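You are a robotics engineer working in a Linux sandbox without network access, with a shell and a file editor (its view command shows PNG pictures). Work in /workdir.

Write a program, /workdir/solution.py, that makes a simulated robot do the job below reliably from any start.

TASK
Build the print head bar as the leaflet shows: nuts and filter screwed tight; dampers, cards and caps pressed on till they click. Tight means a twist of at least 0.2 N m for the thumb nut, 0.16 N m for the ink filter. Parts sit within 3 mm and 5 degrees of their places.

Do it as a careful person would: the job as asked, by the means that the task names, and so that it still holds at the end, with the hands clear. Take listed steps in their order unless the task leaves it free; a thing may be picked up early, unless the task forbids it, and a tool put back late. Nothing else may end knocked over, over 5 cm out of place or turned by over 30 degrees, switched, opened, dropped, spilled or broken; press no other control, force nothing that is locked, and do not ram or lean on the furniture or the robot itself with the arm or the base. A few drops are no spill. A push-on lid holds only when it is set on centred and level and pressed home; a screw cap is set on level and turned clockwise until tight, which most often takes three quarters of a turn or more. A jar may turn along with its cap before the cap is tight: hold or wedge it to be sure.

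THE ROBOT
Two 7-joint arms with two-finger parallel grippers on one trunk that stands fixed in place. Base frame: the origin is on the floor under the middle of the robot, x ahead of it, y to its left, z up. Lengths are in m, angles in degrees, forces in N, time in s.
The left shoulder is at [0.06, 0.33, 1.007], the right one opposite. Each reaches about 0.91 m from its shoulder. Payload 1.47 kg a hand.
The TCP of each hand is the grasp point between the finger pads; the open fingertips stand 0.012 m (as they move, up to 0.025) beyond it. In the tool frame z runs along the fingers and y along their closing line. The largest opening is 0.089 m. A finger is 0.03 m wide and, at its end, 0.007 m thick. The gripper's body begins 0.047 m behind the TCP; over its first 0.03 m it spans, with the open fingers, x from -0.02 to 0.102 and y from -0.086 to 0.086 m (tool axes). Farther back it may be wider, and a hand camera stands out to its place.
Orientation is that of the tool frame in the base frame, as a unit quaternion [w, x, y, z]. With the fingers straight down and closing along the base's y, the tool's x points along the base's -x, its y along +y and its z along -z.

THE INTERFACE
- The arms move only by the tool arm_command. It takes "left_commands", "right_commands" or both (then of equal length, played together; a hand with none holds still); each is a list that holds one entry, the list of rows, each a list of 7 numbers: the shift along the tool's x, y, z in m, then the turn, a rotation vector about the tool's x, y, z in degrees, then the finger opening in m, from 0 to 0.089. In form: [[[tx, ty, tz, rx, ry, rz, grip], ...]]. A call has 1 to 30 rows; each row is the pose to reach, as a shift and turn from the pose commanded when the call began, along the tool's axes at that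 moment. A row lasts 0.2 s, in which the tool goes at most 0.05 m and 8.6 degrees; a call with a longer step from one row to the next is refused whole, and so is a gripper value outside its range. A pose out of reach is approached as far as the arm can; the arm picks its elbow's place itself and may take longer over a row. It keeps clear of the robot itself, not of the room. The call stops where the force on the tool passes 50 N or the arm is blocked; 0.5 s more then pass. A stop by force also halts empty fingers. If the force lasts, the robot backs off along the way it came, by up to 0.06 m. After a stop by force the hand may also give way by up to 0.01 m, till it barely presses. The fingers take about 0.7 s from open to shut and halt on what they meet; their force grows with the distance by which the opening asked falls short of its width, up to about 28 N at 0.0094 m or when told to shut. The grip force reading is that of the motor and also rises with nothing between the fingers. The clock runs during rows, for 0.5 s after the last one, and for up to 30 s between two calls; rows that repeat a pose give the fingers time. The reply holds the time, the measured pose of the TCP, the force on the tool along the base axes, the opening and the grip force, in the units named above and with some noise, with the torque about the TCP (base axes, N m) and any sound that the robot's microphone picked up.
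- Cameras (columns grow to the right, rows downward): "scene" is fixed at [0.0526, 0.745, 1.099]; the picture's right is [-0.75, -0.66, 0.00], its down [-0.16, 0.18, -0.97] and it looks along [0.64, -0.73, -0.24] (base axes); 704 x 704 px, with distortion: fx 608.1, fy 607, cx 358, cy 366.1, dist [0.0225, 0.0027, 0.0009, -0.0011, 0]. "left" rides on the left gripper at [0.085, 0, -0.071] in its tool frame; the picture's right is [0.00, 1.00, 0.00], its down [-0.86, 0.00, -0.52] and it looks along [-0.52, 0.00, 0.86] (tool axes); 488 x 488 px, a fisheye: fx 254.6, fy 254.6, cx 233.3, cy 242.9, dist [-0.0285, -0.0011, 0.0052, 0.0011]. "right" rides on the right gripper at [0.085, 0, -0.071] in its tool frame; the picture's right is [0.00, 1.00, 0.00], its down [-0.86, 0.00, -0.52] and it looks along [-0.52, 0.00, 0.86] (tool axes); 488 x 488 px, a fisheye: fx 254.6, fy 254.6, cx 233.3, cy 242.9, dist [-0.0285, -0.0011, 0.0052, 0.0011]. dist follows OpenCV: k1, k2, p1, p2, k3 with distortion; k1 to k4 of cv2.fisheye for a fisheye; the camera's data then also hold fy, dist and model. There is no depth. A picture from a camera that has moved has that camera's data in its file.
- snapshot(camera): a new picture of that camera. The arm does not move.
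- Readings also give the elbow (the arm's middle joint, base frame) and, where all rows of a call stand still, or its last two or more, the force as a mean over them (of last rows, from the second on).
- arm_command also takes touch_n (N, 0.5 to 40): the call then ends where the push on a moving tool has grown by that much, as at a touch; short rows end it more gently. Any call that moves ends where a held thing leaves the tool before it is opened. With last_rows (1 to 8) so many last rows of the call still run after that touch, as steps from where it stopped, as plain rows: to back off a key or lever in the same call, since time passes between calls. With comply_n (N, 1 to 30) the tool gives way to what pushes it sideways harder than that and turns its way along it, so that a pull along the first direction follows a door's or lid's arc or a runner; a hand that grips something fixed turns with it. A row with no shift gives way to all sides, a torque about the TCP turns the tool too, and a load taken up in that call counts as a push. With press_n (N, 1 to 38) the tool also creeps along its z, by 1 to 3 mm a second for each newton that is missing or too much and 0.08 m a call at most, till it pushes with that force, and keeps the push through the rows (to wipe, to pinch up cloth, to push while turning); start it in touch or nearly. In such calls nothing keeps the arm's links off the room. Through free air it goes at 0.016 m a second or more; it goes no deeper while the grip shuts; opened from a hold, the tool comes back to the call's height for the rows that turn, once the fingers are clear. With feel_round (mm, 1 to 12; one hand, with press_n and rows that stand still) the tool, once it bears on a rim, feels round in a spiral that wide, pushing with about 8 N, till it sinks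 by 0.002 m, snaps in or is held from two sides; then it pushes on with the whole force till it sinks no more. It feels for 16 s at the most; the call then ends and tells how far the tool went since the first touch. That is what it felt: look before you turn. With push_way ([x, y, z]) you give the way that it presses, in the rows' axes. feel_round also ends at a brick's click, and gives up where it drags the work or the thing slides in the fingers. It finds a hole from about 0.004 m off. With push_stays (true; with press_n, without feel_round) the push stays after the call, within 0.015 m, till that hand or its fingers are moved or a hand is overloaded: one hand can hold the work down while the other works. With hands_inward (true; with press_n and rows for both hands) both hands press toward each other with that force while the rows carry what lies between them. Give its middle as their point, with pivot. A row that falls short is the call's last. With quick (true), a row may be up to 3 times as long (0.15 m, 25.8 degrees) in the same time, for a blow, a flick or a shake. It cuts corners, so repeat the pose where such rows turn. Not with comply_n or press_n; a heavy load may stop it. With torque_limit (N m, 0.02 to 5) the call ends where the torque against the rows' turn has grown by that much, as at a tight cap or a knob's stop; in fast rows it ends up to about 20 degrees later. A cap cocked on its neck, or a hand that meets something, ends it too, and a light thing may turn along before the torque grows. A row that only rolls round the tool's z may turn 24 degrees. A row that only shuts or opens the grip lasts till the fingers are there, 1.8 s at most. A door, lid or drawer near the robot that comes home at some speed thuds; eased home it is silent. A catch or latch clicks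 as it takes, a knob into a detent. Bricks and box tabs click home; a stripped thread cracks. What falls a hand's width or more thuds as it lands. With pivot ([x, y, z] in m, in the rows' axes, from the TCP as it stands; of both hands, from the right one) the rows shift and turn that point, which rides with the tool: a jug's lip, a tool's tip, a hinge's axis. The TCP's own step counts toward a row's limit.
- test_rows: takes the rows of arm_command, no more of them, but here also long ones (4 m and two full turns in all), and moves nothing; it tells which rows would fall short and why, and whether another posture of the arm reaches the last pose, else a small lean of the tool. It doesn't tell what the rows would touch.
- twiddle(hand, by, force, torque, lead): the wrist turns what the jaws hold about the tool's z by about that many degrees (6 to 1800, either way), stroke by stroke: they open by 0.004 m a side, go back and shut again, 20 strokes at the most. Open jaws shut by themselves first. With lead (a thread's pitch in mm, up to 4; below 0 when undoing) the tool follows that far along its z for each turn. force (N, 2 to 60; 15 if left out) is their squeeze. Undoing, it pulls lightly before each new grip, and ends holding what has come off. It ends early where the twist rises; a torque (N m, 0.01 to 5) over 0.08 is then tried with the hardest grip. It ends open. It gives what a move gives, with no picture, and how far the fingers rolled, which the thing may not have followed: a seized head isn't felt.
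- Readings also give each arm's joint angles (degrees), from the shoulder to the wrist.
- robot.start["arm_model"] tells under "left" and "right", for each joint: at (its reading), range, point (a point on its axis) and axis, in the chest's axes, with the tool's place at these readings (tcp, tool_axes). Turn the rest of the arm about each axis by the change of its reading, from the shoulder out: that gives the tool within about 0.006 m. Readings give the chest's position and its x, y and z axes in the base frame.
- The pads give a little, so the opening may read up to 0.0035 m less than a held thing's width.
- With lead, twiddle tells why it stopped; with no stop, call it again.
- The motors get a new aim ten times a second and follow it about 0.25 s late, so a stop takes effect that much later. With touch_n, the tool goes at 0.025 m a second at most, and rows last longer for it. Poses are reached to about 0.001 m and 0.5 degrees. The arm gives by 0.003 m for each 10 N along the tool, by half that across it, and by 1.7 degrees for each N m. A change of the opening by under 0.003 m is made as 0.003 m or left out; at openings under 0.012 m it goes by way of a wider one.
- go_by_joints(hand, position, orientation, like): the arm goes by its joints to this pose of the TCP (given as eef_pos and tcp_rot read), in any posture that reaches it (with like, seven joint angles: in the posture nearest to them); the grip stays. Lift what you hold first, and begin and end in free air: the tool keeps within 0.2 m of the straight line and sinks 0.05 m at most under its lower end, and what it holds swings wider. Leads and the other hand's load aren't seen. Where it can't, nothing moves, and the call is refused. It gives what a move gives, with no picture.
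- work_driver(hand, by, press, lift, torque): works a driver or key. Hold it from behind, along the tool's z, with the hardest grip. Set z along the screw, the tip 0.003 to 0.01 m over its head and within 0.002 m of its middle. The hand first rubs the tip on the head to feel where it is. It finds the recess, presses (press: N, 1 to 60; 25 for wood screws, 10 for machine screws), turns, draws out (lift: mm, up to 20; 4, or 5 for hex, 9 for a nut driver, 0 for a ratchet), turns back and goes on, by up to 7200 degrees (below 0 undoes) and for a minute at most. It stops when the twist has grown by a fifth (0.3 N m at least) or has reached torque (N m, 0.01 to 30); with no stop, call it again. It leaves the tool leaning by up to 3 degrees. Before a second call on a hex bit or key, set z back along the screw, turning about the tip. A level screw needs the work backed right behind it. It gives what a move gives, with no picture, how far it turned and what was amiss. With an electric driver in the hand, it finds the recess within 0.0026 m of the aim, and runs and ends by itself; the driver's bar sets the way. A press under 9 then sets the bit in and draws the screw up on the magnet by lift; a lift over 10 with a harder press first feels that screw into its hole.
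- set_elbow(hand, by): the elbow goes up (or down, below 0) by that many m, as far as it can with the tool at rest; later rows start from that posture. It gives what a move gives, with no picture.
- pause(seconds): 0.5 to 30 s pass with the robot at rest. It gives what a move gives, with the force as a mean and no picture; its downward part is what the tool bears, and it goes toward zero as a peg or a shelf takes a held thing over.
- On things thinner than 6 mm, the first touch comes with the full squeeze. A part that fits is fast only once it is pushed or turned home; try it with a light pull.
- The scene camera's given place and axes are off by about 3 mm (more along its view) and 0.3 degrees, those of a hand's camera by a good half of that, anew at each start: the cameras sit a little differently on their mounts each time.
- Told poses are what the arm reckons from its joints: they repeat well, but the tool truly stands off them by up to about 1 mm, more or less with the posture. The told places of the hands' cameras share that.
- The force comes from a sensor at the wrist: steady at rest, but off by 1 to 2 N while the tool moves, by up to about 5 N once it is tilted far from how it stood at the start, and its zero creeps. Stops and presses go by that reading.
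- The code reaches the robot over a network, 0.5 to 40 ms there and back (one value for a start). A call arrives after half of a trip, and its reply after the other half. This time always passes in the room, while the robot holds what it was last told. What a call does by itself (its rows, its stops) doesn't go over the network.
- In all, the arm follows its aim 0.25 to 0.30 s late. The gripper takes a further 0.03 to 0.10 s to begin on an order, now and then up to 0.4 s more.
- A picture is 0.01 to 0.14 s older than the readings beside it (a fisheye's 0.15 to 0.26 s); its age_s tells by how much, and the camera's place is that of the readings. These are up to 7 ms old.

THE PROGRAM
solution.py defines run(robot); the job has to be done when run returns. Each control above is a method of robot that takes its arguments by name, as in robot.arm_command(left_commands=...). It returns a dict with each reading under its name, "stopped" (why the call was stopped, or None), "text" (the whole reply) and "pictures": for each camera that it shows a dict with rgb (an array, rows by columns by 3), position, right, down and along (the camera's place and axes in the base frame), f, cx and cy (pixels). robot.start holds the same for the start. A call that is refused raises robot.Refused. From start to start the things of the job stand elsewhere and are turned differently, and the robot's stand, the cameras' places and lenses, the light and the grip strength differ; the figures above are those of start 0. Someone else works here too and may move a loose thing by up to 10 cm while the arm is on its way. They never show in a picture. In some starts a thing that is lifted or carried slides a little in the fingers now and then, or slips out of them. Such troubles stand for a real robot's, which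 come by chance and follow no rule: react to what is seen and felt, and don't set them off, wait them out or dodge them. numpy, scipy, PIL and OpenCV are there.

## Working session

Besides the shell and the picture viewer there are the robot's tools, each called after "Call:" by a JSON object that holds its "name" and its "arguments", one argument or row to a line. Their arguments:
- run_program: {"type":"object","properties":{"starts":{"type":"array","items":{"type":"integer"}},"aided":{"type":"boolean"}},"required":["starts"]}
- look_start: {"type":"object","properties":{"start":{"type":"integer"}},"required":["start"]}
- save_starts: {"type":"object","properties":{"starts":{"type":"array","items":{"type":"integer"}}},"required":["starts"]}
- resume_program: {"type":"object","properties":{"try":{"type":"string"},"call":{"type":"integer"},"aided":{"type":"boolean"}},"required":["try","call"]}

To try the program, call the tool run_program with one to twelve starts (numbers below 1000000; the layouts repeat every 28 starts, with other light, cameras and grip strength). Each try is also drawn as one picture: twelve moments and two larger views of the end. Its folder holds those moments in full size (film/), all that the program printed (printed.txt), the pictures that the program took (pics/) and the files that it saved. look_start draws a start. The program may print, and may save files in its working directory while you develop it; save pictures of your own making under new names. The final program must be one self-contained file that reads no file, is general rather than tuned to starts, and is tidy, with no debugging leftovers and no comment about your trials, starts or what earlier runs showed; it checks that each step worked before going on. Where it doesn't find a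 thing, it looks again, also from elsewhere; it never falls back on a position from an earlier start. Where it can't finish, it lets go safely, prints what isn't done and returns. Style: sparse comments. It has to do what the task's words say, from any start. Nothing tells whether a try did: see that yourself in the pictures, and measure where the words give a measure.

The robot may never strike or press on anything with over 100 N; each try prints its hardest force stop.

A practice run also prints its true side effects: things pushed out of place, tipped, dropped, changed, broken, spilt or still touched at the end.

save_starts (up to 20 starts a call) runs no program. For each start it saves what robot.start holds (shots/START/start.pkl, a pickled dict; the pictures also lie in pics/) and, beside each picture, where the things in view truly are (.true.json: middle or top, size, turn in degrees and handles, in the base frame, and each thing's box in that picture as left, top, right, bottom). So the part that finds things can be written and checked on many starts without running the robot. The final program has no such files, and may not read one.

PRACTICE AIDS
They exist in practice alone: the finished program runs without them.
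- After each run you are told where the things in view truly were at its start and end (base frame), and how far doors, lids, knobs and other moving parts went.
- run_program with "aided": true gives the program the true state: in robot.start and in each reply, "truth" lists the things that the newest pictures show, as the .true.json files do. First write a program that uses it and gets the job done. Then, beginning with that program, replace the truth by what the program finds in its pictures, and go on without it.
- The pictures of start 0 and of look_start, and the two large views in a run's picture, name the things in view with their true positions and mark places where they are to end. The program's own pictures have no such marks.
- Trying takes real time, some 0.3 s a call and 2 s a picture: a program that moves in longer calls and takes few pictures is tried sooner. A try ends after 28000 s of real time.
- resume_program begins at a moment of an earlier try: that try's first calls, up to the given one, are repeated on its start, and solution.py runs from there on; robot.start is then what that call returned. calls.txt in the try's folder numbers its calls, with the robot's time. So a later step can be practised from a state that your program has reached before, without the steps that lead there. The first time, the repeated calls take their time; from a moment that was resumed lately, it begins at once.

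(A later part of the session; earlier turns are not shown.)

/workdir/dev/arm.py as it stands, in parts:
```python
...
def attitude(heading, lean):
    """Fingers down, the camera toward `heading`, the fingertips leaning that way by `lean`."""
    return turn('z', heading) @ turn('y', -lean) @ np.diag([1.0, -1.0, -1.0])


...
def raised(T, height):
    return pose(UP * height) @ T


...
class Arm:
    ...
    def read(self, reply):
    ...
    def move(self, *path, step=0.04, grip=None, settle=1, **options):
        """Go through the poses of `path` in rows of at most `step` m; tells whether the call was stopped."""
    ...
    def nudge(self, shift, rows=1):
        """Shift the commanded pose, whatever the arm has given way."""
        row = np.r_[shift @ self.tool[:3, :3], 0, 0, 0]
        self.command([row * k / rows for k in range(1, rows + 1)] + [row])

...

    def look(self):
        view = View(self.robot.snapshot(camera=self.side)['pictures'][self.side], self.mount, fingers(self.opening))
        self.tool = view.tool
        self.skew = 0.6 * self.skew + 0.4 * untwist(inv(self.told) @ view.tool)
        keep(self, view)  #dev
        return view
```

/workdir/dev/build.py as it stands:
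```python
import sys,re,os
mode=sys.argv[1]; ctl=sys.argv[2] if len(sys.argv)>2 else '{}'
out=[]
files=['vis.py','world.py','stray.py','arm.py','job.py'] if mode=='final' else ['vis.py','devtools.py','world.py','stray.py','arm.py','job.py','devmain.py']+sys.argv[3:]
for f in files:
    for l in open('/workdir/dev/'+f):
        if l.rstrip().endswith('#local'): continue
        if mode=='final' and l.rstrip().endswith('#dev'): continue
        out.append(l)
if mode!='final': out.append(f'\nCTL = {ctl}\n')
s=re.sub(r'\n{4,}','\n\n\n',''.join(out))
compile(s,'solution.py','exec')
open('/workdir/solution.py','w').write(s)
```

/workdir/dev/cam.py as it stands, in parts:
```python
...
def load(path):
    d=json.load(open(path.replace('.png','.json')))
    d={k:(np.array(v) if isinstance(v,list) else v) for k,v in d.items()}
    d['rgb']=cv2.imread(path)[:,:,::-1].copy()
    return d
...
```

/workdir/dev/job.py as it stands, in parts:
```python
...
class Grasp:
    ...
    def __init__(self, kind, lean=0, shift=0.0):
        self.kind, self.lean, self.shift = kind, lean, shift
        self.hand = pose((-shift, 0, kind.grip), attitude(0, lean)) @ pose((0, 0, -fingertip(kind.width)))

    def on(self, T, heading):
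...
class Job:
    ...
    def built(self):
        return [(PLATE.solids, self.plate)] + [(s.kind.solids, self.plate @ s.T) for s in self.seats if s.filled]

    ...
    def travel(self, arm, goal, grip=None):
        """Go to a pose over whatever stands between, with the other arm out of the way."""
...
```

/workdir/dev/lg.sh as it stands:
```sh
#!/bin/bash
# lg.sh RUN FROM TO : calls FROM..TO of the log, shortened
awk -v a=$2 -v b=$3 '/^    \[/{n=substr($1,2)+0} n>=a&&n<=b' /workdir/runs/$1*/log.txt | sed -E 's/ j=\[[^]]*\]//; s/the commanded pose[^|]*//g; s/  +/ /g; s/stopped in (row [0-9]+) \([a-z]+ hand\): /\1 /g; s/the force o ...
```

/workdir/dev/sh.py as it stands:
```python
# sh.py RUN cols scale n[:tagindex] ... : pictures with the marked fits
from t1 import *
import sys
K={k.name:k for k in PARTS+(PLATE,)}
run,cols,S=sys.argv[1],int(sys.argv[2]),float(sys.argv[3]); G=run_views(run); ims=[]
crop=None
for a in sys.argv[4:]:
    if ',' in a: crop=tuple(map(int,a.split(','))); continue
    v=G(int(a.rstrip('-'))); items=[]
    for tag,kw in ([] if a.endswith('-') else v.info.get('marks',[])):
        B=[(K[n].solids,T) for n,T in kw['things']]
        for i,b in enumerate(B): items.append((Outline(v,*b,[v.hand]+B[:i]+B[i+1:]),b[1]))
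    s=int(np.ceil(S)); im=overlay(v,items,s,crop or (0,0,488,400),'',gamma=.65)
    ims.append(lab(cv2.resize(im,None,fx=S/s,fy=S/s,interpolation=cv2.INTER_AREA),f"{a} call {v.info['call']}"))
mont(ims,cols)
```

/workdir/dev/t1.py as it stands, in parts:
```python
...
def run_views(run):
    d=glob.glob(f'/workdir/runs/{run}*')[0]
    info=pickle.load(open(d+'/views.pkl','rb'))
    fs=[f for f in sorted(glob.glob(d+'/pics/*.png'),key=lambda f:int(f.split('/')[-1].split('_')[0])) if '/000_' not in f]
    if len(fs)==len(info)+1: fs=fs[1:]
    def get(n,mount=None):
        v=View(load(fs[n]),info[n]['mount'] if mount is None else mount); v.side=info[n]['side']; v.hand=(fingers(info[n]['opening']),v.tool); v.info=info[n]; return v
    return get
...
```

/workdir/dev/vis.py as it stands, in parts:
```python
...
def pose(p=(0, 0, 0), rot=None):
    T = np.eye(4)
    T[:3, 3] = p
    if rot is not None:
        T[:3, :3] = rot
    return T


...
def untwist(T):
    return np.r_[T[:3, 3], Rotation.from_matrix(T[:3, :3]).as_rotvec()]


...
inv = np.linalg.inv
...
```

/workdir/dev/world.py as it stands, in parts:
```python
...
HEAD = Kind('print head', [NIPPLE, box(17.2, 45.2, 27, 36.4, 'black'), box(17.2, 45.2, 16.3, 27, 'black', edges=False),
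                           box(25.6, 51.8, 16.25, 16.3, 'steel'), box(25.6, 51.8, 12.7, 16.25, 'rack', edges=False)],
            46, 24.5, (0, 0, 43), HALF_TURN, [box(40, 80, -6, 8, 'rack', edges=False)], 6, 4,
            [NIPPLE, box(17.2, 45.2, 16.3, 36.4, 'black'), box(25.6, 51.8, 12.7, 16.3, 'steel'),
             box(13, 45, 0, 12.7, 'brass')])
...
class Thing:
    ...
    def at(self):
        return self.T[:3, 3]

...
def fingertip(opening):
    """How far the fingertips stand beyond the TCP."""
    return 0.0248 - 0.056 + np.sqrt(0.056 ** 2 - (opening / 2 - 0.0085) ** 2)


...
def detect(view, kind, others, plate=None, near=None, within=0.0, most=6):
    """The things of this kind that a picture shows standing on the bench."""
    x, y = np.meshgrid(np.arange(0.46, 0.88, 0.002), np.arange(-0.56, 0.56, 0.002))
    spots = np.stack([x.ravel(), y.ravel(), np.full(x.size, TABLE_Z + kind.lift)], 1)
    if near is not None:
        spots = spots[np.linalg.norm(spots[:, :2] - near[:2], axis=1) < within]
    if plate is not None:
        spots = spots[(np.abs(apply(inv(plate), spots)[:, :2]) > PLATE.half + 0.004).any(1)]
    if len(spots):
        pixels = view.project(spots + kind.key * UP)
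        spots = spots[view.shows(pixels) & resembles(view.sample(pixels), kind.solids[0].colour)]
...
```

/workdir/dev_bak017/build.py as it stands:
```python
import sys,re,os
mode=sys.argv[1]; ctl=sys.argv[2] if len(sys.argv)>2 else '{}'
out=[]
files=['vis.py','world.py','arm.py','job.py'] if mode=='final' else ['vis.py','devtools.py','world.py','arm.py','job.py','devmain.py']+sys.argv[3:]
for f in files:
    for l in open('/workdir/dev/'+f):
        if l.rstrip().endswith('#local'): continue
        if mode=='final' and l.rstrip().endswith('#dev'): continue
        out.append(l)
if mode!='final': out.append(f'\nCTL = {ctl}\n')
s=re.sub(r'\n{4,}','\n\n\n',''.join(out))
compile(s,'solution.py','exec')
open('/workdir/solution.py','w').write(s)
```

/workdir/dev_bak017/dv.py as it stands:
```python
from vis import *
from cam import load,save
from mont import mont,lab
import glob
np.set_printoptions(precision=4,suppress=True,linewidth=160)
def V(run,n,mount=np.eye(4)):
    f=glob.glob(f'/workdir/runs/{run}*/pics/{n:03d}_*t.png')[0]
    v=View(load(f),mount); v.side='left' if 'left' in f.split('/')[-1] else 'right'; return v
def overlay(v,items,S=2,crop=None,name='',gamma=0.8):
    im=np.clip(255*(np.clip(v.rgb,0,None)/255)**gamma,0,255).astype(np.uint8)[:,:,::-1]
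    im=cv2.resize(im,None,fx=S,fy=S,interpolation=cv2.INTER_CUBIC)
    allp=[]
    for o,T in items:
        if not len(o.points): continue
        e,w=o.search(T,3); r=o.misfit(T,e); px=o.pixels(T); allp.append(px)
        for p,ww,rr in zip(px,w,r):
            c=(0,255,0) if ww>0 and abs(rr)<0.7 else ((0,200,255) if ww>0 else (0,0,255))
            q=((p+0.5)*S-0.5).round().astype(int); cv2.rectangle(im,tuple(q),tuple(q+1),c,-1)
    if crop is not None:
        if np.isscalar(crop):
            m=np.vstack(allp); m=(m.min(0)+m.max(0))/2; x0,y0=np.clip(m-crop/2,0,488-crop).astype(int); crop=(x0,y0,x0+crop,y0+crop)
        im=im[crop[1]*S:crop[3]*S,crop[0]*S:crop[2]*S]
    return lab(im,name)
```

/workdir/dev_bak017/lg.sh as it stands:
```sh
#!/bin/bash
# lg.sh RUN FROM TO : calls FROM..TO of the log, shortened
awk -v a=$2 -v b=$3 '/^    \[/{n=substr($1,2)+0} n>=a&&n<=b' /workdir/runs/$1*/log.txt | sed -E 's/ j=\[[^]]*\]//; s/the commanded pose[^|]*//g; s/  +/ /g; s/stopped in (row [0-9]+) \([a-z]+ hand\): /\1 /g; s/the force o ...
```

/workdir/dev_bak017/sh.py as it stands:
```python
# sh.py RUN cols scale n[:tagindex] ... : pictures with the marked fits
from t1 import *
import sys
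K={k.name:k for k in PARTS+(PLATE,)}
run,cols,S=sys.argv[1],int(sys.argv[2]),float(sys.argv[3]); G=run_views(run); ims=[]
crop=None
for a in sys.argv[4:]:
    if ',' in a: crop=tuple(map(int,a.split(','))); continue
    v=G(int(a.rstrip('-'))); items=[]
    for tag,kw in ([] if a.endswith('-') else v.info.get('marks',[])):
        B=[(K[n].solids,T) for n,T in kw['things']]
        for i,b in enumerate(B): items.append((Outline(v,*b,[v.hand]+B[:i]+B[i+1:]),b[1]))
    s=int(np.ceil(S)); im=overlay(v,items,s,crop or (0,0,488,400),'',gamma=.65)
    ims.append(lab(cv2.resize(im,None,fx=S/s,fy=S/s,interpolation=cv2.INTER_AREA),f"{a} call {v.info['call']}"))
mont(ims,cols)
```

```bash
cd /workdir/dev; grep -E "^calib|scan|^====|tool off|^plate" ../runs/019_start16/log.txt | cut -c1-330; sh lg.sh 019_start16 29 33 200; sh lg.sh 019_start16 47 51 200; python3 sh.py 019_start16 2 1.5 17 18
```

```text
calibrated [ 0.3  -1.98  0.53] [0.  0.1 0. ] [689.2  -0.1 739.4] yaw -0.1 tilt 0.0 0.9095996089020385
  scan: blue cap [ 645.9 -300.8] 0 q1.00; ink heater [ 580.3 -310.1] 0 q0.99; red cap [ 622.8 -175.4] 0 q0.96; print head [783.9 180.3] 3 q0.92; thumb nut [583.7 284.3] -0 q0.88; driver card [ 736.5 -242.4] -4 q0.86; clamp bridge [562.6  95.3] -76 q0.85; ink damper [536.5 255.9] -0 q0.81; ink damper [662.6 163.6] 0 q0.79; print 
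  scan: blue cap [ 645.8 -303.4] -0 q1.00; level sensor [ 580.  -367.6] -0 q0.97; red cap [ 622.6 -177.7] -0 q0.97; ink filter [ 543.9 -103.8] 0 q0.96; ink heater [ 580.5 -312.4] 0 q0.95; driver card [ 735.8 -244.9] -6 q0.94; driver card [ 719.6 -387.3] -6 q0.91; driver card [ 730.2 -292.2] -8 q0.91; driver card [ 724.8 -339.8] 
  scan: blue cap [ 646.5 -303.3] -0 q1.00; ink heater [ 582.3 -311.9] 0 q1.00; red cap [ 624.1 -178.5] -0 q0.96; level sensor [ 581.6 -367. ] -0 q0.96; ink filter [ 545.8 -105.3] 0 q0.90; driver card [ 719.9 -387.7] -6 q0.88; driver card [ 736.8 -243.5] -6 q0.76; red cap [599.7 -36.1] 0 q0.63
calibrated [ 1.49 -0.95 -4.15] [0.  0.1 0.2] [690.6  -0.3 740.4] yaw -0.4 tilt 0.0 0.8919914200528769
  scan: blue cap [ 644.5 -305.3] -0 q0.99; ink heater [ 578.2 -315.1] -0 q0.99; red cap [ 622.5 -178. ] -0 q0.95; driver card [ 736.7 -246.3] -5 q0.92; print head [787.4 179.8] 2 q0.91; thumb nut [586.2 286. ] 0 q0.89; ink damper [538.3 257.6] -0 q0.87; ink damper [664.8 163.4] 0 q0.85; print head [783.9 245.9] 4 q0.82; ink damp
  scan: ink damper [663.1 163.8] 0 q0.96; thumb nut [584.2 287.5] -0 q0.96; thumb nut [578.9 374.5] 0 q0.92; ink damper [640.1 318.2] 0 q0.90; clamp bridge [562.   98.4] -77 q0.85; ink damper [536.9 257.7] 0 q0.84; ink damper [534.8 316.3] -0 q0.84; ink filter [543.  -99.3] -0 q0.77
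  scan: print head [782.6 246.9] 3 q0.99; print head [786.2 180.7] 3 q0.99; print head [779.  313.1] 3 q0.99; print head [775.6 379.2] 3 q0.99; ink damper [640.3 320. ] -0 q0.95; thumb nut [584.7 288.5] 0 q0.95; thumb nut [579.7 375.7] 0 q0.93; ink damper [663.5 164.9] 0 q0.90; clamp bridge [562.   98.9] -77 q0.89; ink damper [5
==== seat 0 print head t=57.3
  scan: print head [782.5 247.7] 3 q0.92; print head [785.9 181. ] 3 q0.75
tool off [0.32 0.37 0.18] [ 0.1 -0.   0.2]
plate [-0.36  0.4  -0.13] [-0.  -0.   0.1] 0.874360791275259
==== seat 1 print head t=87.6
  scan: print head [782.  247.1] 3 q0.92
tool off [-0.05 -0.56 -0.23] [ 0.1  0.  -0.4]
plate [-0.41  0.07  0.13] [ 0. -0.  0.] 0.8587962850848407
==== seat 2 print head t=115.7
  scan: print head [778.8 315. ] 3 q0.90; print head [775.  381.2] 3 q0.88
tool off [ 2.02 -0.29 -4.88] [ 0.2  0.3 -0.1]
==== seat 2 print head t=126.8
  scan: print head [779.6 311.7] 3 q0.99; print head [776.2 377.4] 3 q0.99
tool off [-0.4  -0.31 -0.23] [ 0.2 -0.  -0.1]
==== seat 2 print head t=140.2
  scan: print head [776.  377.5] 3 q1.00; print head [779.8 310.8] 3 q1.00
tool off [ 0.66  0.05 -0.58] [-0.3 -0.   0. ]
plate [ 1.16 -0.58  0.18] [ 0. -0. -0.] 0.9060350643014227
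==== seat 3 print head t=172.7
  scan: print head [775.4 377.1] 3 q0.92
tool off [ 0.26  0.08 -0.72] [-0.3  0.2  0.1]
plate [-1.26  0.27 -0.13] [-0. -0.  0.] 0.9576401165243758
==== seat 4 clamp bridge t=203.4
  scan: clamp bridge [563.   97.3] -77 q0.91; ink damper [663.7 163.1] -0 q0.88
tool off [-0.54 -0.22  0.67] [-0.1  0.   0.2]
 [29] t=65.3 l p=[782.4 180.6 823.4] F=[ 0.1 -0.1 0. ] M=[0.0, 0.01, -0.01] w=53.8 g=0.1 
 [30] t=68.2 l p=[782.3 180.4 792.9] F=[ 0.3 -0.1 0.1] M=[0.02, 0.05, 0.0] w=53.8 g=0.0 
tool off [0.32 0.37 0.18] [ 0.1 -0. 0.2]
 [31] t=69.7 l p=[782.2 180.9 792.9] F=[-0.1 0.3 0.2] M=[-0.03, 0.0, -0.02] w=46.1 g=28.5 
 [32] t=71.4 l p=[782.3 180.9 812.7] F=[ 0.5 0.1 -1. ] M=[-0.04, 0.06, -0.02] w=46.1 g=28.1 
 [33] t=72.6 l p=[782.2 180.9 855.4] F=[ 0.3 0. -0.7] M=[0.0, 0.05, -0.02] w=46.1 g=27.4 
 [47] t=93.9 l p=[779.8 246.8 822.1] F=[ 0. -0.1 -0.2] M=[0.0, -0.02, 0.0] w=55.0 g=0.0 
 [48] t=96.7 l p=[779.9 247.5 793.5] F=[0.1 0. 0. ] M=[-0.01, 0.02, -0.01] w=55.0 g=0.1 
tool off [-0.05 -0.56 -0.23] [ 0.1 0. -0.4]
 [49] t=98.1 l p=[780. 247.3 793.7] F=[ 0.3 -0.2 0. ] M=[0.01, 0.03, 0.0] w=46.1 g=27.9 
 [50] t=99.9 l p=[780.4 247.2 813.9] F=[ 0.2 -0.1 -0.4] M=[0.0, 0.03, -0.02] w=46.1 g=27.9 
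 [51] t=101.0 l p=[779.4 248.1 855.1] F=[-0.3 0.3 -1.1] M=[-0.05, -0.04, -0.02] w=46.1 g=27.6 
```

View /workdir/v/m.png

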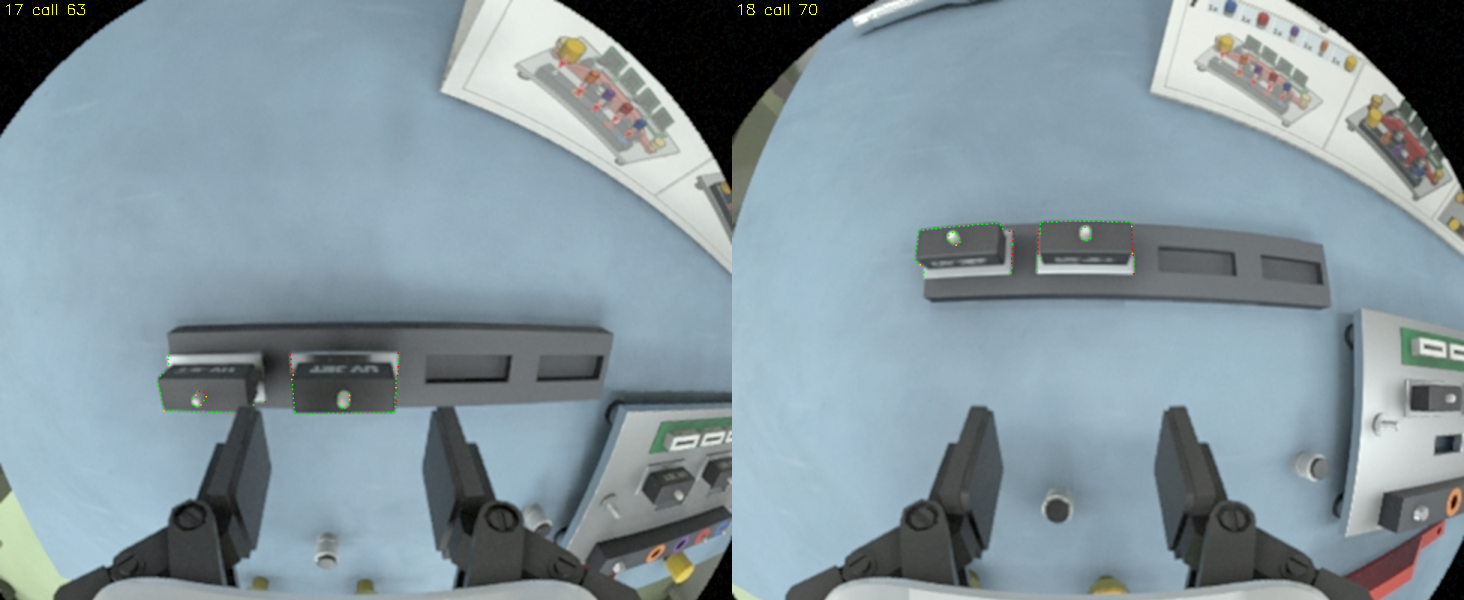

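```bash
cd /workdir/dev; cat t1.py | head -30; cat > ag.py <<'E'
from t1 import *
import sys,pickle,glob,json,re
for run in sys.argv[1:]:
    d=glob.glob(f'/workdir/runs/{run}*')[0]; G=run_views(run); V=pickle.load(open(d+'/views.pkl','rb'))
    for v in V:
        w=G(v['n']); off=w.tool[:3,3]-v['told'][:3,3]; r=np.degrees(untwist(inv(v['told'])@w.tool)[3:])
        js=sorted(glob.glob(d+'/pics/*.json'))
        print(run[-2:],v['n'],v['call'],v['side'][0],(w.tool[:3,3]*1000).round(1),(off*1000).round(2),r.round(2))
E
python3 ag.py 019_start16; ls ../runs/019_start16/pics | tail -4; cat ../runs/019_start16/pics/$(ls ../runs/019_start16/pics | grep json | tail -1)
```

```text
from dv import *
from world import *
import pickle,time
def run_views(run):
    d=glob.glob(f'/workdir/runs/{run}*')[0]
    info=pickle.load(open(d+'/views.pkl','rb'))
    fs=[f for f in sorted(glob.glob(d+'/pics/*.png'),key=lambda f:int(f.split('/')[-1].split('_')[0])) if '/000_' not in f]
    if len(fs)==len(info)+1: fs=fs[1:]
    def get(n,mount=None):
        v=View(load(fs[n]),info[n]['mount'] if mount is None else mount); v.side=info[n]['side']; v.hand=(fingers(info[n]['opening']),v.tool); v.info=info[n]; return v
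    return get
def ps(T): return f'{(T[:3,3]*1000).round(1)} {yaw_of(T):.1f}'
if __name__=='__main__':
    G=run_views('012')
    for base in (0,12):
        vs=[G(base+k) for k in range(3)]
        t=time.time(); f=detect(vs[0],PLATE,[vs[0].hand],most=1); print(time.time()-t,[(ps(a[0]),a[1:]) for a in f])
        t=time.time(); M,P,sh=calibrate(vs,f[0][0]); print(time.time()-t,M[:3,3]*1000,Rotation.from_matrix(M[:3,:3]).as_rotvec(degrees=True),ps(P),sh)
        for n in (0,3,4):
            v=G(base+n,M); print('view',n)
            for k in (HEAD,BRIDGE,NUT,DAMPER,CARD,BLUE_CAP,RED_CAP,SENSOR,HEATER,FILTER):
                t=time.time(); f=detect(v,k,[v.hand,(PLATE.solids,P)],P); print(' ',k.name,f'{time.time()-t:.1f}s','; '.join(ps(a[0])+' %.2f %.2f %.2f'%a[1:] for a in f if a[1]*a[2]>.2))
16 0 4 r [635.1   0.8 919.7] [-0.33 -0.45 -0.24] [-0.09 -0.06  0.  ]
16 1 6 r [629.7  -0.1 899.4] [-0.96  0.   -0.54] [-0.05 -0.08 -0.04]
16 2 8 r [661.  -50.3 880.1] [-0.71  0.11 -0.6 ] [ 0.12 -0.02  0.03]
16 3 10 r [659.1  20.2 880.4] [-0.46 -0.4  -0.71] [-0.07 -0.13 -0.04]
16 4 12 r [ 535.5 -269.9  919.7] [-0.64  0.02 -0.52] [-0.04 -0.07 -0.02]
16 5 14 r [ 670.5 -310.8  920.1] [-0.48 -0.14 -0.9 ] [ 0.07 -0.09 -0.04]
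16 6 17 l [629.3  -0.2 900.9] [-0.01  0.52  0.22] [ 0.   -0.05 -0.02]
16 7 19 l [660.5  50.1 879.6] [-0.06  0.73 -0.84] [-0.14 -0.09  0.04]
16 8 21 l [659.2 -20.3 880.2] [-0.18  0.68 -0.4 ] [ 0.07 -0.14  0.05]
16 9 23 l [533.9 270.4 920. ] [-0.23  0.63 -0.34] [ 0.01 -0.13 -0.02]
16 10 25 l [670.7 309.9 920.8] [-0.31  0.83  0.18] [-0.09 -0.01 -0.03]
16 11 27 l [784.7 180.1 845.2] [-0.2   0.72 -0.05] [-0.13  0.03  0.08]
16 12 36 l [704.  -22.4 825. ] [-0.22  0.7  -0.24] [ 0.05 -0.13 -0.08]
16 13 43 l [703.6 -21.8 835.9] [-0.36  0.47 -0.1 ] [ 0.04 -0.05  0.02]
16 14 45 l [629.  239.1 844.3] [-0.42  0.4  -0.29] [-0.03 -0.    0.03]
16 15 54 l [706.   66.6 825.3] [-0.35  0.5  -0.28] [ 0.05 -0.09 -0.02]
16 16 61 l [706.4  66.  836.5] [-0.2   0.98 -0.12] [-0.   -0.13 -0.02]
16 17 63 l [777.6 313.8 845.3] [-0.03  0.75 -0.2 ] [ 0.   -0.07 -0.02]
16 18 70 l [675.  308.7 845. ] [-0.11  0.66 -0.34] [ 0.02 -0.09 -0.  ]
16 19 79 l [676.6 306.  845.6] [-0.18  0.51 -0.06] [ 0.05 -0.09 -0.05]
16 20 88 l [659.6 -65.7 822.7] [ 0.14  0.83 -0.18] [ 0.05 -0.05 -0.05]
16 21 97 l [659.4 -65.8 834.5] [ 0.04  0.7  -0.15] [-0.02 -0.09 -0.06]
16 22 100 l [772.9 376.9 846.5] [-0.3  0.6 -0.4] [ 0.05 -0.    0.03]
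16 23 109 l [672.4  21.9 826. ] [-0.05  0.56 -0.27] [-0.03 -0.06  0.03]
16 24 116 l [671.3  22.2 836.7] [-0.42  0.98 -0.19] [-0.02 -0.06  0.02]
16 25 118 l [561.3 103.  844.5] [-0.07  0.29 -0.46] [-0.04 -0.12  0.01]
141_left.json
141_left.png
143_left.json
143_left.png
{"position": [0.6462, 0.103, 0.9157], "right": [-0.0023, -1.0, 0.0028], "down": [-0.8575, 0.0033, 0.5146], "along": [-0.5146, -0.0012, -0.8575], "f": 254.6, "cx": 233.3, "cy": 242.9, "fy": 254.6, "dist": [-0.0285, -0.0011, 0.0052, 0.0011], "model": "fisheye", "age_s": 0.213}
```

```bash
cd /workdir/dev; cat > hk1.py <<'E'
def settle_test(job, st):
    arm = job.arms[0]
    A = pose((0.777, 0.3137, 0.845), attitude(3, 10)); B = pose((0.675, 0.3087, 0.845), attitude(3, 35))
    C = pose((0.70, 0.07, 0.845), attitude(0, 10)); D = pose((0.70, 0.5, 0.87), attitude(0, 10))
    for name, seq in (('A from -y', [A]), ('A from +y', [D, A]), ('B from A', [B]), ('A from B', [A]), ('B from -y', [C, B]), ('B from +y', [D, B])):
        for T in seq: job.travel(arm, T, 0.054)
        out = []
        for k in range(2):
            v = arm.look()
            f = sorted(detect(v, HEAD, job.built(), job.plate, np.array([0.778, 0.33, 0]), 0.08), key=lambda t: t.at[1])
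            out.append([(t.at[:2] * 1000).round(1) for t in f if t.quality > .6])
        print(name, *[np.ravel(o) for o in out])
    raise _Stop
E
python3 build.py dev "dict(resume=('019_start16',61),hook='settle_test')" hk1.py; sed -n 58,66p ../runs/019_start16/calls.txt | cut -c1-150
```

```text
58 113.0 s arm_command
59 113.9 s arm_command
60 115.7 s arm_command
61 115.7 s snapshot
62 118.3 s arm_command
63 118.4 s snapshot
64 119.9 s arm_command
65 121.2 s arm_command
66 124.3 s arm_command
```

Call:
{"name": "resume_program", "arguments": {
  "try": "019_start16",
  "call": 61
}}

```text
start 16: the program ran to its end; ended at 138 s after 23 calls; force stops 0; side effects: none; picture: runs/020_start16/film.png
truly, at the start (base frame, m): print head middle [0.774, 0.379, 0.768], turned -87.0 degrees; print head middle [0.778, 0.313, 0.768], turned -87.0 degrees; print head middle [0.782, 0.247, 0.768], turned -87.0 degrees; print head middle [0.786, 0.181, 0.768], turned -87.0 degrees; clamp bridge middle [0.562, 0.098, 0.757], turned -76.0 degrees; ink heater middle [0.581, -0.312, 0.768], turned -91.0 degrees; level sensor middle [0.58, -0.368, 0.766], turned -91.0 degrees; ink damper middle [0.534, 0.316, 0.752], turned -125.0 degrees; ink damper middle [0.536, 0.257, 0.752], turned -96.0 degrees; ink damper middle [0.639, 0.319, 0.752], turned -92.0 degrees; ink damper middle [0.663, 0.164, 0.752], turned -112.0 degrees; thumb nut middle [0.578, 0.374, 0.755], turned -96.0 degrees; thumb nut middle [0.583, 0.287, 0.755], turned -63.0 degrees; driver card middle [0.737, -0.245, 0.77], turned -97.0 degrees; driver card middle [0.731, -0.293, 0.77], turned -97.0 degrees; driver card middle [0.726, -0.34, 0.77], turned -97.0 degrees
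truly, at the end (base frame, m): print head middle [0.774, 0.379, 0.768], turned -87.0 degrees; print head middle [0.778, 0.313, 0.768], turned -87.0 degrees; print head middle [0.708, 0.066, 0.776], turned -90.0 degrees; print head middle [0.708, -0.022, 0.776], turned -90.0 degrees; clamp bridge middle [0.562, 0.098, 0.757], turned -76.0 degrees; ink heater middle [0.581, -0.312, 0.768], turned -91.0 degrees; level sensor middle [0.58, -0.368, 0.766], turned -91.0 degrees; ink damper middle [0.534, 0.316, 0.752], turned -125.0 degrees; ink damper middle [0.536, 0.257, 0.752], turned -96.0 degrees; ink damper middle [0.639, 0.319, 0.752], turned -92.0 degrees; ink damper middle [0.663, 0.164, 0.752], turned -112.0 degrees; thumb nut middle [0.578, 0.374, 0.755], turned -96.0 degrees; thumb nut middle [0.583, 0.287, 0.755], turned -63.0 degrees; driver card middle [0.737, -0.245, 0.77], turned -97.0 degrees; driver card middle [0.731, -0.293, 0.77], turned -97.0 degrees; driver card middle [0.726, -0.34, 0.77], turned -97.0 degrees
A from -y [778.6 312.6 774.9 378.2] [778.5 313.4 774.8 379.1]
A from +y [778.8 311.9 775.3 377.8] [778.9 313.6 775.2 379.2]
B from A [779.  312.6 777.1 349.5 775.8 378. ] [779.5 312.7 777.3 349.6 775.9 378.3]
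A from B [779.  312.8 775.2 378.5] [778.8 313.2 775.  379.1]
B from -y [779.4 311.4 776.  377. ] [779.3 312.5 776.  378.1]
B from +y [779.5 314.5 776.  380.3] [779.6 312.8 776.1 378.5]
unfilled [2, 3, 4, 5, 6, 7, 8, 9, 10, 11, 12, 13, 14, 15, 16, 17, 18, 19]
```

```bash
cd /workdir/dev; cat > hk1.py <<'E'
def settle_test(job, st):
    arm = job.arms[0]
    A = pose((0.777, 0.3137, 0.845), attitude(3, 10)); B = pose((0.675, 0.3087, 0.845), attitude(3, 35))
    C = pose((0.70, 0.07, 0.845), attitude(0, 10)); D = pose((0.70, 0.5, 0.87), attitude(0, 10))
    for name, seq in (('A from -y', [A]), ('A from +y', [D, A]), ('B from -y', [C, B]), ('B from +y', [D, B]), ('C', [C])):
        for T in seq: job.travel(arm, T, 0.054)
        out = [arm.tool[:3, 3] - T[:3, 3]]
        for k in range(4):
            arm.read(job.robot.pause(seconds=0.5)); out.append(arm.tool[:3, 3] - T[:3, 3])
        print(name, *[(o * 1000).round(1) for o in out])
        out = []
        for k in range(3):
            arm.move(T, step=0.004); out.append(arm.tool[:3, 3] - T[:3, 3])
        for k in range(1, 4):
            arm.move(raised(T, -0.005 * k), step=0.0012, touch_n=6); out.append(arm.tool[:3, 3] - raised(T, -0.005 * k)[:3, 3])
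        print('   again', *[(o * 1000).round(1) for o in out])
    raise _Stop
E
python3 build.py dev "dict(resume=('019_start16',61),hook='settle_test')" hk1.py
```

```text
(no output)
```

Call:
{"name": "resume_program", "arguments": {
  "try": "019_start16",
  "call": 61
}}

```text
start 16: the program ran to its end; ended at 200 s after 64 calls; force stops 0; side effects: none; picture: runs/021_start16/film.png
truly, at the start (base frame, m): print head middle [0.774, 0.379, 0.768], turned -87.0 degrees; print head middle [0.778, 0.313, 0.768], turned -87.0 degrees; print head middle [0.782, 0.247, 0.768], turned -87.0 degrees; print head middle [0.786, 0.181, 0.768], turned -87.0 degrees; clamp bridge middle [0.562, 0.098, 0.757], turned -76.0 degrees; ink heater middle [0.581, -0.312, 0.768], turned -91.0 degrees; level sensor middle [0.58, -0.368, 0.766], turned -91.0 degrees; ink damper middle [0.534, 0.316, 0.752], turned -125.0 degrees; ink damper middle [0.536, 0.257, 0.752], turned -96.0 degrees; ink damper middle [0.639, 0.319, 0.752], turned -92.0 degrees; ink damper middle [0.663, 0.164, 0.752], turned -112.0 degrees; thumb nut middle [0.578, 0.374, 0.755], turned -96.0 degrees; thumb nut middle [0.583, 0.287, 0.755], turned -63.0 degrees; driver card middle [0.737, -0.245, 0.77], turned -97.0 degrees; driver card middle [0.731, -0.293, 0.77], turned -97.0 degrees; driver card middle [0.726, -0.34, 0.77], turned -97.0 degrees
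truly, at the end (base frame, m): print head middle [0.774, 0.379, 0.768], turned -87.0 degrees; print head middle [0.778, 0.313, 0.768], turned -87.0 degrees; print head middle [0.708, 0.066, 0.776], turned -90.0 degrees; print head middle [0.708, -0.022, 0.776], turned -90.0 degrees; clamp bridge middle [0.562, 0.098, 0.757], turned -76.0 degrees; ink heater middle [0.581, -0.312, 0.768], turned -91.0 degrees; level sensor middle [0.58, -0.368, 0.766], turned -91.0 degrees; ink damper middle [0.534, 0.316, 0.752], turned -125.0 degrees; ink damper middle [0.536, 0.257, 0.752], turned -96.0 degrees; ink damper middle [0.639, 0.319, 0.752], turned -92.0 degrees; ink damper middle [0.663, 0.164, 0.752], turned -112.0 degrees; thumb nut middle [0.578, 0.374, 0.755], turned -96.0 degrees; thumb nut middle [0.583, 0.287, 0.755], turned -63.0 degrees; driver card middle [0.737, -0.245, 0.77], turned -97.0 degrees; driver card middle [0.731, -0.293, 0.77], turned -97.0 degrees; driver card middle [0.726, -0.34, 0.77], turned -97.0 degrees
A from -y [ 0.1  0.1 -0.3] [ 0.2 -0.7 -0.3] [ 0.2 -0.7 -0.4] [ 0.2 -0.7 -0.4] [ 0.2 -0.6 -0.4]
   again [-0.2  0.7  0.8] [ 0.  -0.5 -0.2] [-0.2  0.5 -0.2] [0.2 0.2 0.6] [-0.2 -0.3 -0.7] [ 0.   0.1 -0.2]
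A from +y [-0.2  0.1  0.1] [-0.2 -0.3 -0.7] [-0.2 -0.3 -0.7] [-0.2 -0.3 -0.7] [-0.2 -0.3 -0.7]
   again [0.5 0.1 0.7] [-0.7 -0.1 -0.4] [0.7 0.4 0.7] [-0.1 -0.  -0.6] [-0.3 -0.3  0.3] [ 0.1  0.2 -0.2]
B from -y [ 0.6  2.  -1.9] [ 0.8  1.1 -1.6] [ 0.8  1.1 -1.7] [ 0.8  1.1 -1.7] [ 0.8  1.1 -1.7]
   again [ 0.3 -0.   1.4] [ 0.2 -0.4 -0.7] [-0.4 -0.3  0.2] [-0.1  0.3  0.4] [-0.1  0.4  0. ] [ 0.1 -0.  -0.9]
B from +y [ 1.  -0.5 -0.5] [ 0.8 -0.6 -0.4] [ 0.8 -0.6 -0.4] [ 0.8 -0.6 -0.4] [ 0.8 -0.6 -0.4]
   again [ 0.6  0.3 -0.6] [-0.5  0.1  0.7] [-0.2 -0.8 -0.4] [-0.2  0.3 -0.1] [ 0.7  0.1 -0.2] [ 0.  -0.3  0.1]
C [0.6 0.1 1.3] [0.5 0.6 1. ] [0.5 0.6 1. ] [0.5 0.6 1. ] [0.5 0.6 1. ]
   again [ 0.2 -0.3 -0.1] [ 0.2 -0.1 -0.5] [-0.4  0.4  0.7] [-0.3 -0.2 -0.7] [ 0.4  0.2 -0.2] [0.5 0.1 0.3]
unfilled [2, 3, 4, 5, 6, 7, 8, 9, 10, 11, 12, 13, 14, 15, 16, 17, 18, 19]
```

```bash
cd /workdir/dev; cat > hk1.py <<'E'
def settle_test(job, st):
    arm = job.arms[0]
    C = pose((0.70, 0.07, 0.86), attitude(0, 10)); A = pose((0.777, 0.3137, 0.865), attitude(3, 30))
    for T in (C, A):
        job.travel(arm, T, 0.054); arm.read(job.robot.pause(seconds=0.5))
        p0 = arm.tool[:3, 3].copy(); asked = np.zeros(3); out = []
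        for shift in [(0,0,0)]*3 + [(0,0,-5),(0,0,5),(0,0,-5),(0,0,5),(1,0,0),(1,0,0),(-1,0,0),(-1,0,0),(0,1,0),(0,1,0),(0,-1,0),(0,-1,0),(0,0,-5),(0,0,-5),(0,0,-5)]:
            s = np.array(shift) / 1000; asked += s
            arm.nudge(s, 4 if abs(shift[2]) else 1); out.append(f'{shift}{((arm.tool[:3, 3] - p0 - asked) * 1000).round(1)}'.replace(' ', ','))
        print(*out)
    raise _Stop
E
python3 build.py dev "dict(resume=('019_start16',61),hook='settle_test')" hk1.py
```

```text
(no output)
```

Call:
{"name": "resume_program", "arguments": {
  "try": "019_start16",
  "call": 61
}}

```text
start 16: the program ran to its end; ended at 166 s after 42 calls; force stops 0; side effects: none; picture: runs/022_start16/film.png
truly, at the start (base frame, m): print head middle [0.774, 0.379, 0.768], turned -87.0 degrees; print head middle [0.778, 0.313, 0.768], turned -87.0 degrees; print head middle [0.782, 0.247, 0.768], turned -87.0 degrees; print head middle [0.786, 0.181, 0.768], turned -87.0 degrees; clamp bridge middle [0.562, 0.098, 0.757], turned -76.0 degrees; ink heater middle [0.581, -0.312, 0.768], turned -91.0 degrees; level sensor middle [0.58, -0.368, 0.766], turned -91.0 degrees; ink damper middle [0.534, 0.316, 0.752], turned -125.0 degrees; ink damper middle [0.536, 0.257, 0.752], turned -96.0 degrees; ink damper middle [0.639, 0.319, 0.752], turned -92.0 degrees; ink damper middle [0.663, 0.164, 0.752], turned -112.0 degrees; thumb nut middle [0.578, 0.374, 0.755], turned -96.0 degrees; thumb nut middle [0.583, 0.287, 0.755], turned -63.0 degrees; driver card middle [0.737, -0.245, 0.77], turned -97.0 degrees; driver card middle [0.731, -0.293, 0.77], turned -97.0 degrees; driver card middle [0.726, -0.34, 0.77], turned -97.0 degrees
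truly, at the end (base frame, m): print head middle [0.774, 0.379, 0.768], turned -87.0 degrees; print head middle [0.778, 0.313, 0.768], turned -87.0 degrees; print head middle [0.708, 0.066, 0.776], turned -90.0 degrees; print head middle [0.708, -0.022, 0.776], turned -90.0 degrees; clamp bridge middle [0.562, 0.098, 0.757], turned -76.0 degrees; ink heater middle [0.581, -0.312, 0.768], turned -91.0 degrees; level sensor middle [0.58, -0.368, 0.766], turned -91.0 degrees; ink damper middle [0.534, 0.316, 0.752], turned -125.0 degrees; ink damper middle [0.536, 0.257, 0.752], turned -96.0 degrees; ink damper middle [0.639, 0.319, 0.752], turned -92.0 degrees; ink damper middle [0.663, 0.164, 0.752], turned -112.0 degrees; thumb nut middle [0.578, 0.374, 0.755], turned -96.0 degrees; thumb nut middle [0.583, 0.287, 0.755], turned -63.0 degrees; driver card middle [0.737, -0.245, 0.77], turned -97.0 degrees; driver card middle [0.731, -0.293, 0.77], turned -97.0 degrees; driver card middle [0.726, -0.34, 0.77], turned -97.0 degrees
(0,,0,,0)[-0.1,,0.,,,0.,] (0,,0,,0)[-0.1,,0.,,,0.,] (0,,0,,0)[-0.1,,0.,,,0.,] (0,,0,,-5)[-0.2,,0.4,,0.,] (0,,0,,5)[0.,,0.2,0.1] (0,,0,,-5)[-0.1,,0.,,-0.3] (0,,0,,5)[-0.1,,0.3,,0.,] (1,,0,,0)[,0.,,-0.3,-0.4] (1,,0,,0)[,0.1,-0.2,-0.1] (-1,,0,,0)[-0.1,-0.4,-0.3] (-1,,0,,0)[-0.2,,0.3,,0.,] (0,,1,,0)[-0.3,,0.4,-0.4] (0,,1,,0)[-0.4,-0.7,-0.5] (0,,-1,,0)[-0.3,,0.3,-0.4] (0,,-1,,0)[,0.1,,0.3,-0.4] (0,,0,,-5)[-0.,,0.,,0.] (0,,0,,-5)[-0.,,,0.,,,0.3] (0,,0,,-5)[0.1,0.,,0.,]
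(0,,0,,0)[0.,,0.1,0.,] (0,,0,,0)[0.,0.,0.] (0,,0,,0)[0.,,0.1,0.,] (0,,0,,-5)[,0.1,-0.2,,0.2] (0,,0,,5)[-0.2,,0.,,,0.5] (0,,0,,-5)[,0.2,-0.1,-0.,] (0,,0,,5)[,0.1,-0.1,,0.3] (1,,0,,0)[0.,,0.1,0.,] (1,,0,,0)[-0.2,,0.4,,0.,] (-1,,0,,0)[0.2,0.,,0.4] (-1,,0,,0)[,0.,,-0.2,,0.4] (0,,1,,0)[0.8,0.2,0.1] (0,,1,,0)[0.5,0.,,0.3] (0,,-1,,0)[0.5,0.,,0.,] (0,,-1,,0)[0.1,0.1,0.2] (0,,0,,-5)[,0.2,-0.2,,0.3] (0,,0,,-5)[,0.6,-0.2,,0.1] (0,,0,,-5)[,0.4,-0.3,,0.3]
unfilled [2, 3, 4, 5, 6, 7, 8, 9, 10, 11, 12, 13, 14, 15, 16, 17, 18, 19]
```

```bash
cd /workdir/dev; python3 - <<'E'
s=open('job.py').read()
s=s.replace("""        self.hand = pose((-shift, 0, kind.grip), attitude(0, lean)) @ pose((0, 0, -fingertip(kind.width)))
""","""        over_flange = (kind is HEAD) * max(0.0, 0.015 * np.sin(np.radians(lean)) - 0.0045)
        self.hand = (pose((-shift, 0, kind.grip + over_flange), attitude(0, lean))
                     @ pose((0, 0, -fingertip(kind.width))))
""")
open('job.py','w').write(s)
s=open('arm.py').read()
s=s.replace("""    def look(self):
""","""    def look(self):
        \"\"\"A picture, once the arm has stopped swaying.\"\"\"
        self.read(self.robot.pause(seconds=0.7))
""")
open('arm.py','w').write(s)
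s=open('world.py').read()
s=s.replace("np.arange(0.46, 0.88, 0.002)","np.arange(0.474, 0.88, 0.002)")
open('world.py','w').write(s)
E
python3 build.py dev "dict()"
```

```text
(no output)
```

Call:
{"name": "run_program", "arguments": {
  "starts": [13,14,15,16]
}}

```text
start 13: the program ran to its end; ended at 1275 s after 584 calls; force stops 0; side effects: none; picture: runs/023_start13/film.png
truly, at the start (base frame, m): print head middle [0.741, 0.43, 0.768], turned -98.0 degrees; print head middle [0.731, 0.364, 0.768], turned -98.0 degrees; print head middle [0.721, 0.299, 0.768], turned -98.0 degrees; print head middle [0.712, 0.234, 0.768], turned -98.0 degrees; clamp bridge middle [0.549, 0.063, 0.757], turned -87.0 degrees; ink heater middle [0.555, -0.3, 0.768], turned -105.0 degrees; level sensor middle [0.54, -0.354, 0.766], turned -105.0 degrees; ink damper middle [0.645, 0.372, 0.752], turned -59.0 degrees; ink damper middle [0.596, 0.326, 0.752], turned -62.0 degrees; ink damper middle [0.714, 0.169, 0.752], turned -61.0 degrees; ink damper middle [0.629, 0.169, 0.752], turned -84.0 degrees; thumb nut middle [0.537, 0.36, 0.755], turned -115.0 degrees; thumb nut middle [0.558, 0.242, 0.755], turned -99.0 degrees; driver card middle [0.716, -0.2, 0.77], turned -68.0 degrees; driver card middle [0.734, -0.245, 0.77], turned -68.0 degrees; driver card middle [0.752, -0.289, 0.77], turned -68.0 degrees
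truly, at the end (base frame, m): print head middle [0.672, 0.022, 0.776], turned -90.0 degrees; print head middle [0.672, -0.066, 0.776], turned -90.0 degrees; print head middle [0.707, 0.066, 0.776], turned -90.0 degrees; print head middle [0.707, -0.022, 0.776], turned -90.0 degrees; clamp bridge middle [0.69, 0.001, 0.789], turned -90.0 degrees; ink heater middle [0.631, 0.035, 0.79], turned -106.0 degrees; level sensor middle [0.631, -0.005, 0.788], turned -104.0 degrees; ink damper middle [0.672, 0.022, 0.805], turned -59.0 degrees; ink damper middle [0.672, -0.066, 0.805], turned -61.0 degrees; ink damper middle [0.707, -0.022, 0.805], turned -2.0 degrees; ink damper middle [0.707, 0.066, 0.805], turned -84.0 degrees; thumb nut middle [0.689, -0.118, 0.795], turned -140.0 degrees; thumb nut middle [0.69, 0.118, 0.795], turned -125.0 degrees; driver card middle [0.743, 0.066, 0.795], turned -90.0 degrees; driver card middle [0.743, 0.022, 0.795], turned -91.0 degrees; driver card middle [0.743, -0.022, 0.795], turned -90.0 degrees
The print head bar is built.
unfilled []

start 14: the program ran to its end; ended at 687 s after 428 calls; force stops 0; side effects: none; picture: runs/023_start14/film.png
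truly, at the start (base frame, m): print head middle [0.768, 0.428, 0.768], turned -89.0 degrees; print head middle [0.769, 0.362, 0.768], turned -89.0 degrees; print head middle [0.77, 0.296, 0.768], turned -89.0 degrees; print head middle [0.772, 0.23, 0.768], turned -89.0 degrees; clamp bridge middle [0.53, 0.059, 0.757], turned -81.0 degrees; ink heater middle [0.565, -0.236, 0.768], turned -80.0 degrees; level sensor middle [0.575, -0.291, 0.766], turned -80.0 degrees; ink damper middle [0.701, 0.437, 0.752], turned -64.0 degrees; ink damper middle [0.628, 0.344, 0.752], turned -65.0 degrees; ink damper middle [0.653, 0.264, 0.752], turned -93.0 degrees; ink damper middle [0.682, 0.193, 0.752], turned -100.0 degrees; thumb nut middle [0.534, 0.314, 0.755], turned -123.0 degrees; thumb nut middle [0.539, 0.249, 0.755], turned -97.0 degrees; driver card middle [0.734, -0.19, 0.77], turned -62.0 degrees; driver card middle [0.757, -0.232, 0.77], turned -62.0 degrees; driver card middle [0.779, -0.275, 0.77], turned -62.0 degrees
truly, at the end (base frame, m): print head middle [0.673, 0.022, 0.776], turned -90.0 degrees; print head middle [0.673, -0.066, 0.776], turned -90.0 degrees; print head middle [0.708, 0.066, 0.776], turned -90.0 degrees; print head middle [0.708, -0.022, 0.776], turned -90.0 degrees; clamp bridge middle [0.552, -0.003, 0.757], turned -90.0 degrees; ink heater middle [0.565, -0.236, 0.768], turned -80.0 degrees; level sensor middle [0.575, -0.291, 0.766], turned -80.0 degrees; ink damper middle [0.701, 0.437, 0.752], turned -64.0 degrees; ink damper middle [0.628, 0.344, 0.752], turned -65.0 degrees; ink damper middle [0.653, 0.264, 0.752], turned -93.0 degrees; ink damper middle [0.682, 0.193, 0.752], turned -100.0 degrees; thumb nut middle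 [0.534, 0.314, 0.755], turned -123.0 degrees; thumb nut middle [0.539, 0.249, 0.755], turned -97.0 degrees; driver card middle [0.734, -0.19, 0.77], turned -62.0 degrees; driver card middle [0.757, -0.232, 0.77], turned -62.0 degrees; driver card middle [0.779, -0.275, 0.77], turned -62.0 degrees
Setback: the print head is not where it was
Setback: the left arm does not get there
Setback: the left arm does not get there
Setback: the left arm does not get there
Setback: the left arm does not get there
Setback: the left arm does not get there
Setback: the left arm does not get there
Setback: the left arm does not get there
Setback: the left arm does not get there
Setback: the left arm does not get there
Setback: the left arm does not get there
Setback: the left arm does not get there
Setback: the left arm does not get there
Setback: the left arm does not get there
Not fitted: clamp bridge, thumb nut, thumb nut, ink damper, ink damper, ink damper, ink damper, driver card, driver card, driver card, driver card, blue cap, red cap, level sensor, ink heater, ink filter
unfilled [4, 5, 6, 7, 8, 9, 10, 11, 12, 13, 14, 15, 16, 17, 18, 19]

start 15: the program ran to its end; ended at 1281 s after 593 calls; force stops 0; side effects: none; picture: runs/023_start15/film.png
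truly, at the start (base frame, m): print head middle [0.791, 0.365, 0.768], turned -116.0 degrees; print head middle [0.762, 0.306, 0.768], turned -116.0 degrees; print head middle [0.733, 0.246, 0.768], turned -116.0 degrees; print head middle [0.705, 0.187, 0.768], turned -116.0 degrees; clamp bridge middle [0.58, 0.037, 0.757], turned -92.0 degrees; ink heater middle [0.539, -0.227, 0.768], turned -81.0 degrees; level sensor middle [0.548, -0.282, 0.766], turned -81.0 degrees; ink damper middle [0.537, 0.352, 0.752], turned -60.0 degrees; ink damper middle [0.629, 0.354, 0.752], turned -70.0 degrees; ink damper middle [0.595, 0.192, 0.752], turned -114.0 degrees; ink damper middle [0.547, 0.235, 0.752], turned -100.0 degrees; thumb nut middle [0.575, 0.302, 0.755], turned -119.0 degrees; thumb nut middle [0.513, 0.193, 0.755], turned -90.0 degrees; driver card middle [0.777, -0.22, 0.77], turned -104.0 degrees; driver card middle [0.765, -0.267, 0.77], turned -104.0 degrees; driver card middle [0.754, -0.314, 0.77], turned -104.0 degrees
truly, at the end (base frame, m): print head middle [0.672, 0.022, 0.776], turned -90.0 degrees; print head middle [0.672, -0.066, 0.776], turned -90.0 degrees; print head middle [0.707, 0.066, 0.776], turned -90.0 degrees; print head middle [0.707, -0.022, 0.776], turned -90.0 degrees; clamp bridge middle [0.69, 0.0, 0.789], turned -90.0 degrees; ink heater middle [0.631, 0.035, 0.79], turned -81.0 degrees; level sensor middle [0.631, -0.005, 0.788], turned -81.0 degrees; ink damper middle [0.672, 0.022, 0.805], turned -58.0 degrees; ink damper middle [0.672, -0.066, 0.805], turned -70.0 degrees; ink damper middle [0.707, -0.022, 0.805], turned -114.0 degrees; ink damper middle [0.707, 0.066, 0.805], turned -100.0 degrees; thumb nut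 middle [0.689, -0.118, 0.795], turned -143.0 degrees; thumb nut middle [0.69, 0.118, 0.795], turned -112.0 degrees; driver card middle [0.742, 0.066, 0.795], turned -90.0 degrees; driver card middle [0.742, 0.022, 0.795], turned -90.0 degrees; driver card middle [0.742, -0.022, 0.795], turned -90.0 degrees
The print head bar is built.
unfilled []

start 16: the program ran to its end; ended at 1283 s after 605 calls; force stops 0; side effects: none; picture: runs/023_start16/film.png
truly, at the start (base frame, m): print head middle [0.774, 0.379, 0.768], turned -87.0 degrees; print head middle [0.778, 0.313, 0.768], turned -87.0 degrees; print head middle [0.782, 0.247, 0.768], turned -87.0 degrees; print head middle [0.786, 0.181, 0.768], turned -87.0 degrees; clamp bridge middle [0.562, 0.098, 0.757], turned -76.0 degrees; ink heater middle [0.581, -0.312, 0.768], turned -91.0 degrees; level sensor middle [0.58, -0.368, 0.766], turned -91.0 degrees; ink damper middle [0.534, 0.316, 0.752], turned -125.0 degrees; ink damper middle [0.536, 0.257, 0.752], turned -96.0 degrees; ink damper middle [0.639, 0.319, 0.752], turned -92.0 degrees; ink damper middle [0.663, 0.164, 0.752], turned -112.0 degrees; thumb nut middle [0.578, 0.374, 0.755], turned -96.0 degrees; thumb nut middle [0.583, 0.287, 0.755], turned -63.0 degrees; driver card middle [0.737, -0.245, 0.77], turned -97.0 degrees; driver card middle [0.731, -0.293, 0.77], turned -97.0 degrees; driver card middle [0.726, -0.34, 0.77], turned -97.0 degrees
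truly, at the end (base frame, m): print head middle [0.672, 0.021, 0.776], turned -90.0 degrees; print head middle [0.672, -0.067, 0.776], turned -90.0 degrees; print head middle [0.707, 0.066, 0.776], turned -90.0 degrees; print head middle [0.707, -0.022, 0.776], turned -90.0 degrees; clamp bridge middle [0.689, -0.001, 0.789], turned -90.0 degrees; ink heater middle [0.632, 0.035, 0.79], turned -91.0 degrees; level sensor middle [0.631, -0.005, 0.788], turned -91.0 degrees; ink damper middle [0.672, 0.021, 0.805], turned -125.0 degrees; ink damper middle [0.707, 0.066, 0.805], turned -96.0 degrees; ink damper middle [0.672, -0.067, 0.805], turned -93.0 degrees; ink damper middle [0.707, -0.022, 0.805], turned 173.0 degrees; thumb nut middle [0.69, -0.118, 0.795], turned -120.0 degrees; thumb nut middle [0.69, 0.118, 0.795], turned -86.0 degrees; driver card middle [0.743, 0.066, 0.795], turned -90.0 degrees; driver card middle [0.743, 0.022, 0.795], turned -90.0 degrees; driver card middle [0.743, -0.022, 0.795], turned -90.0 degrees
Setback: the red cap is not where it was
The print head bar is built.
unfilled []
```

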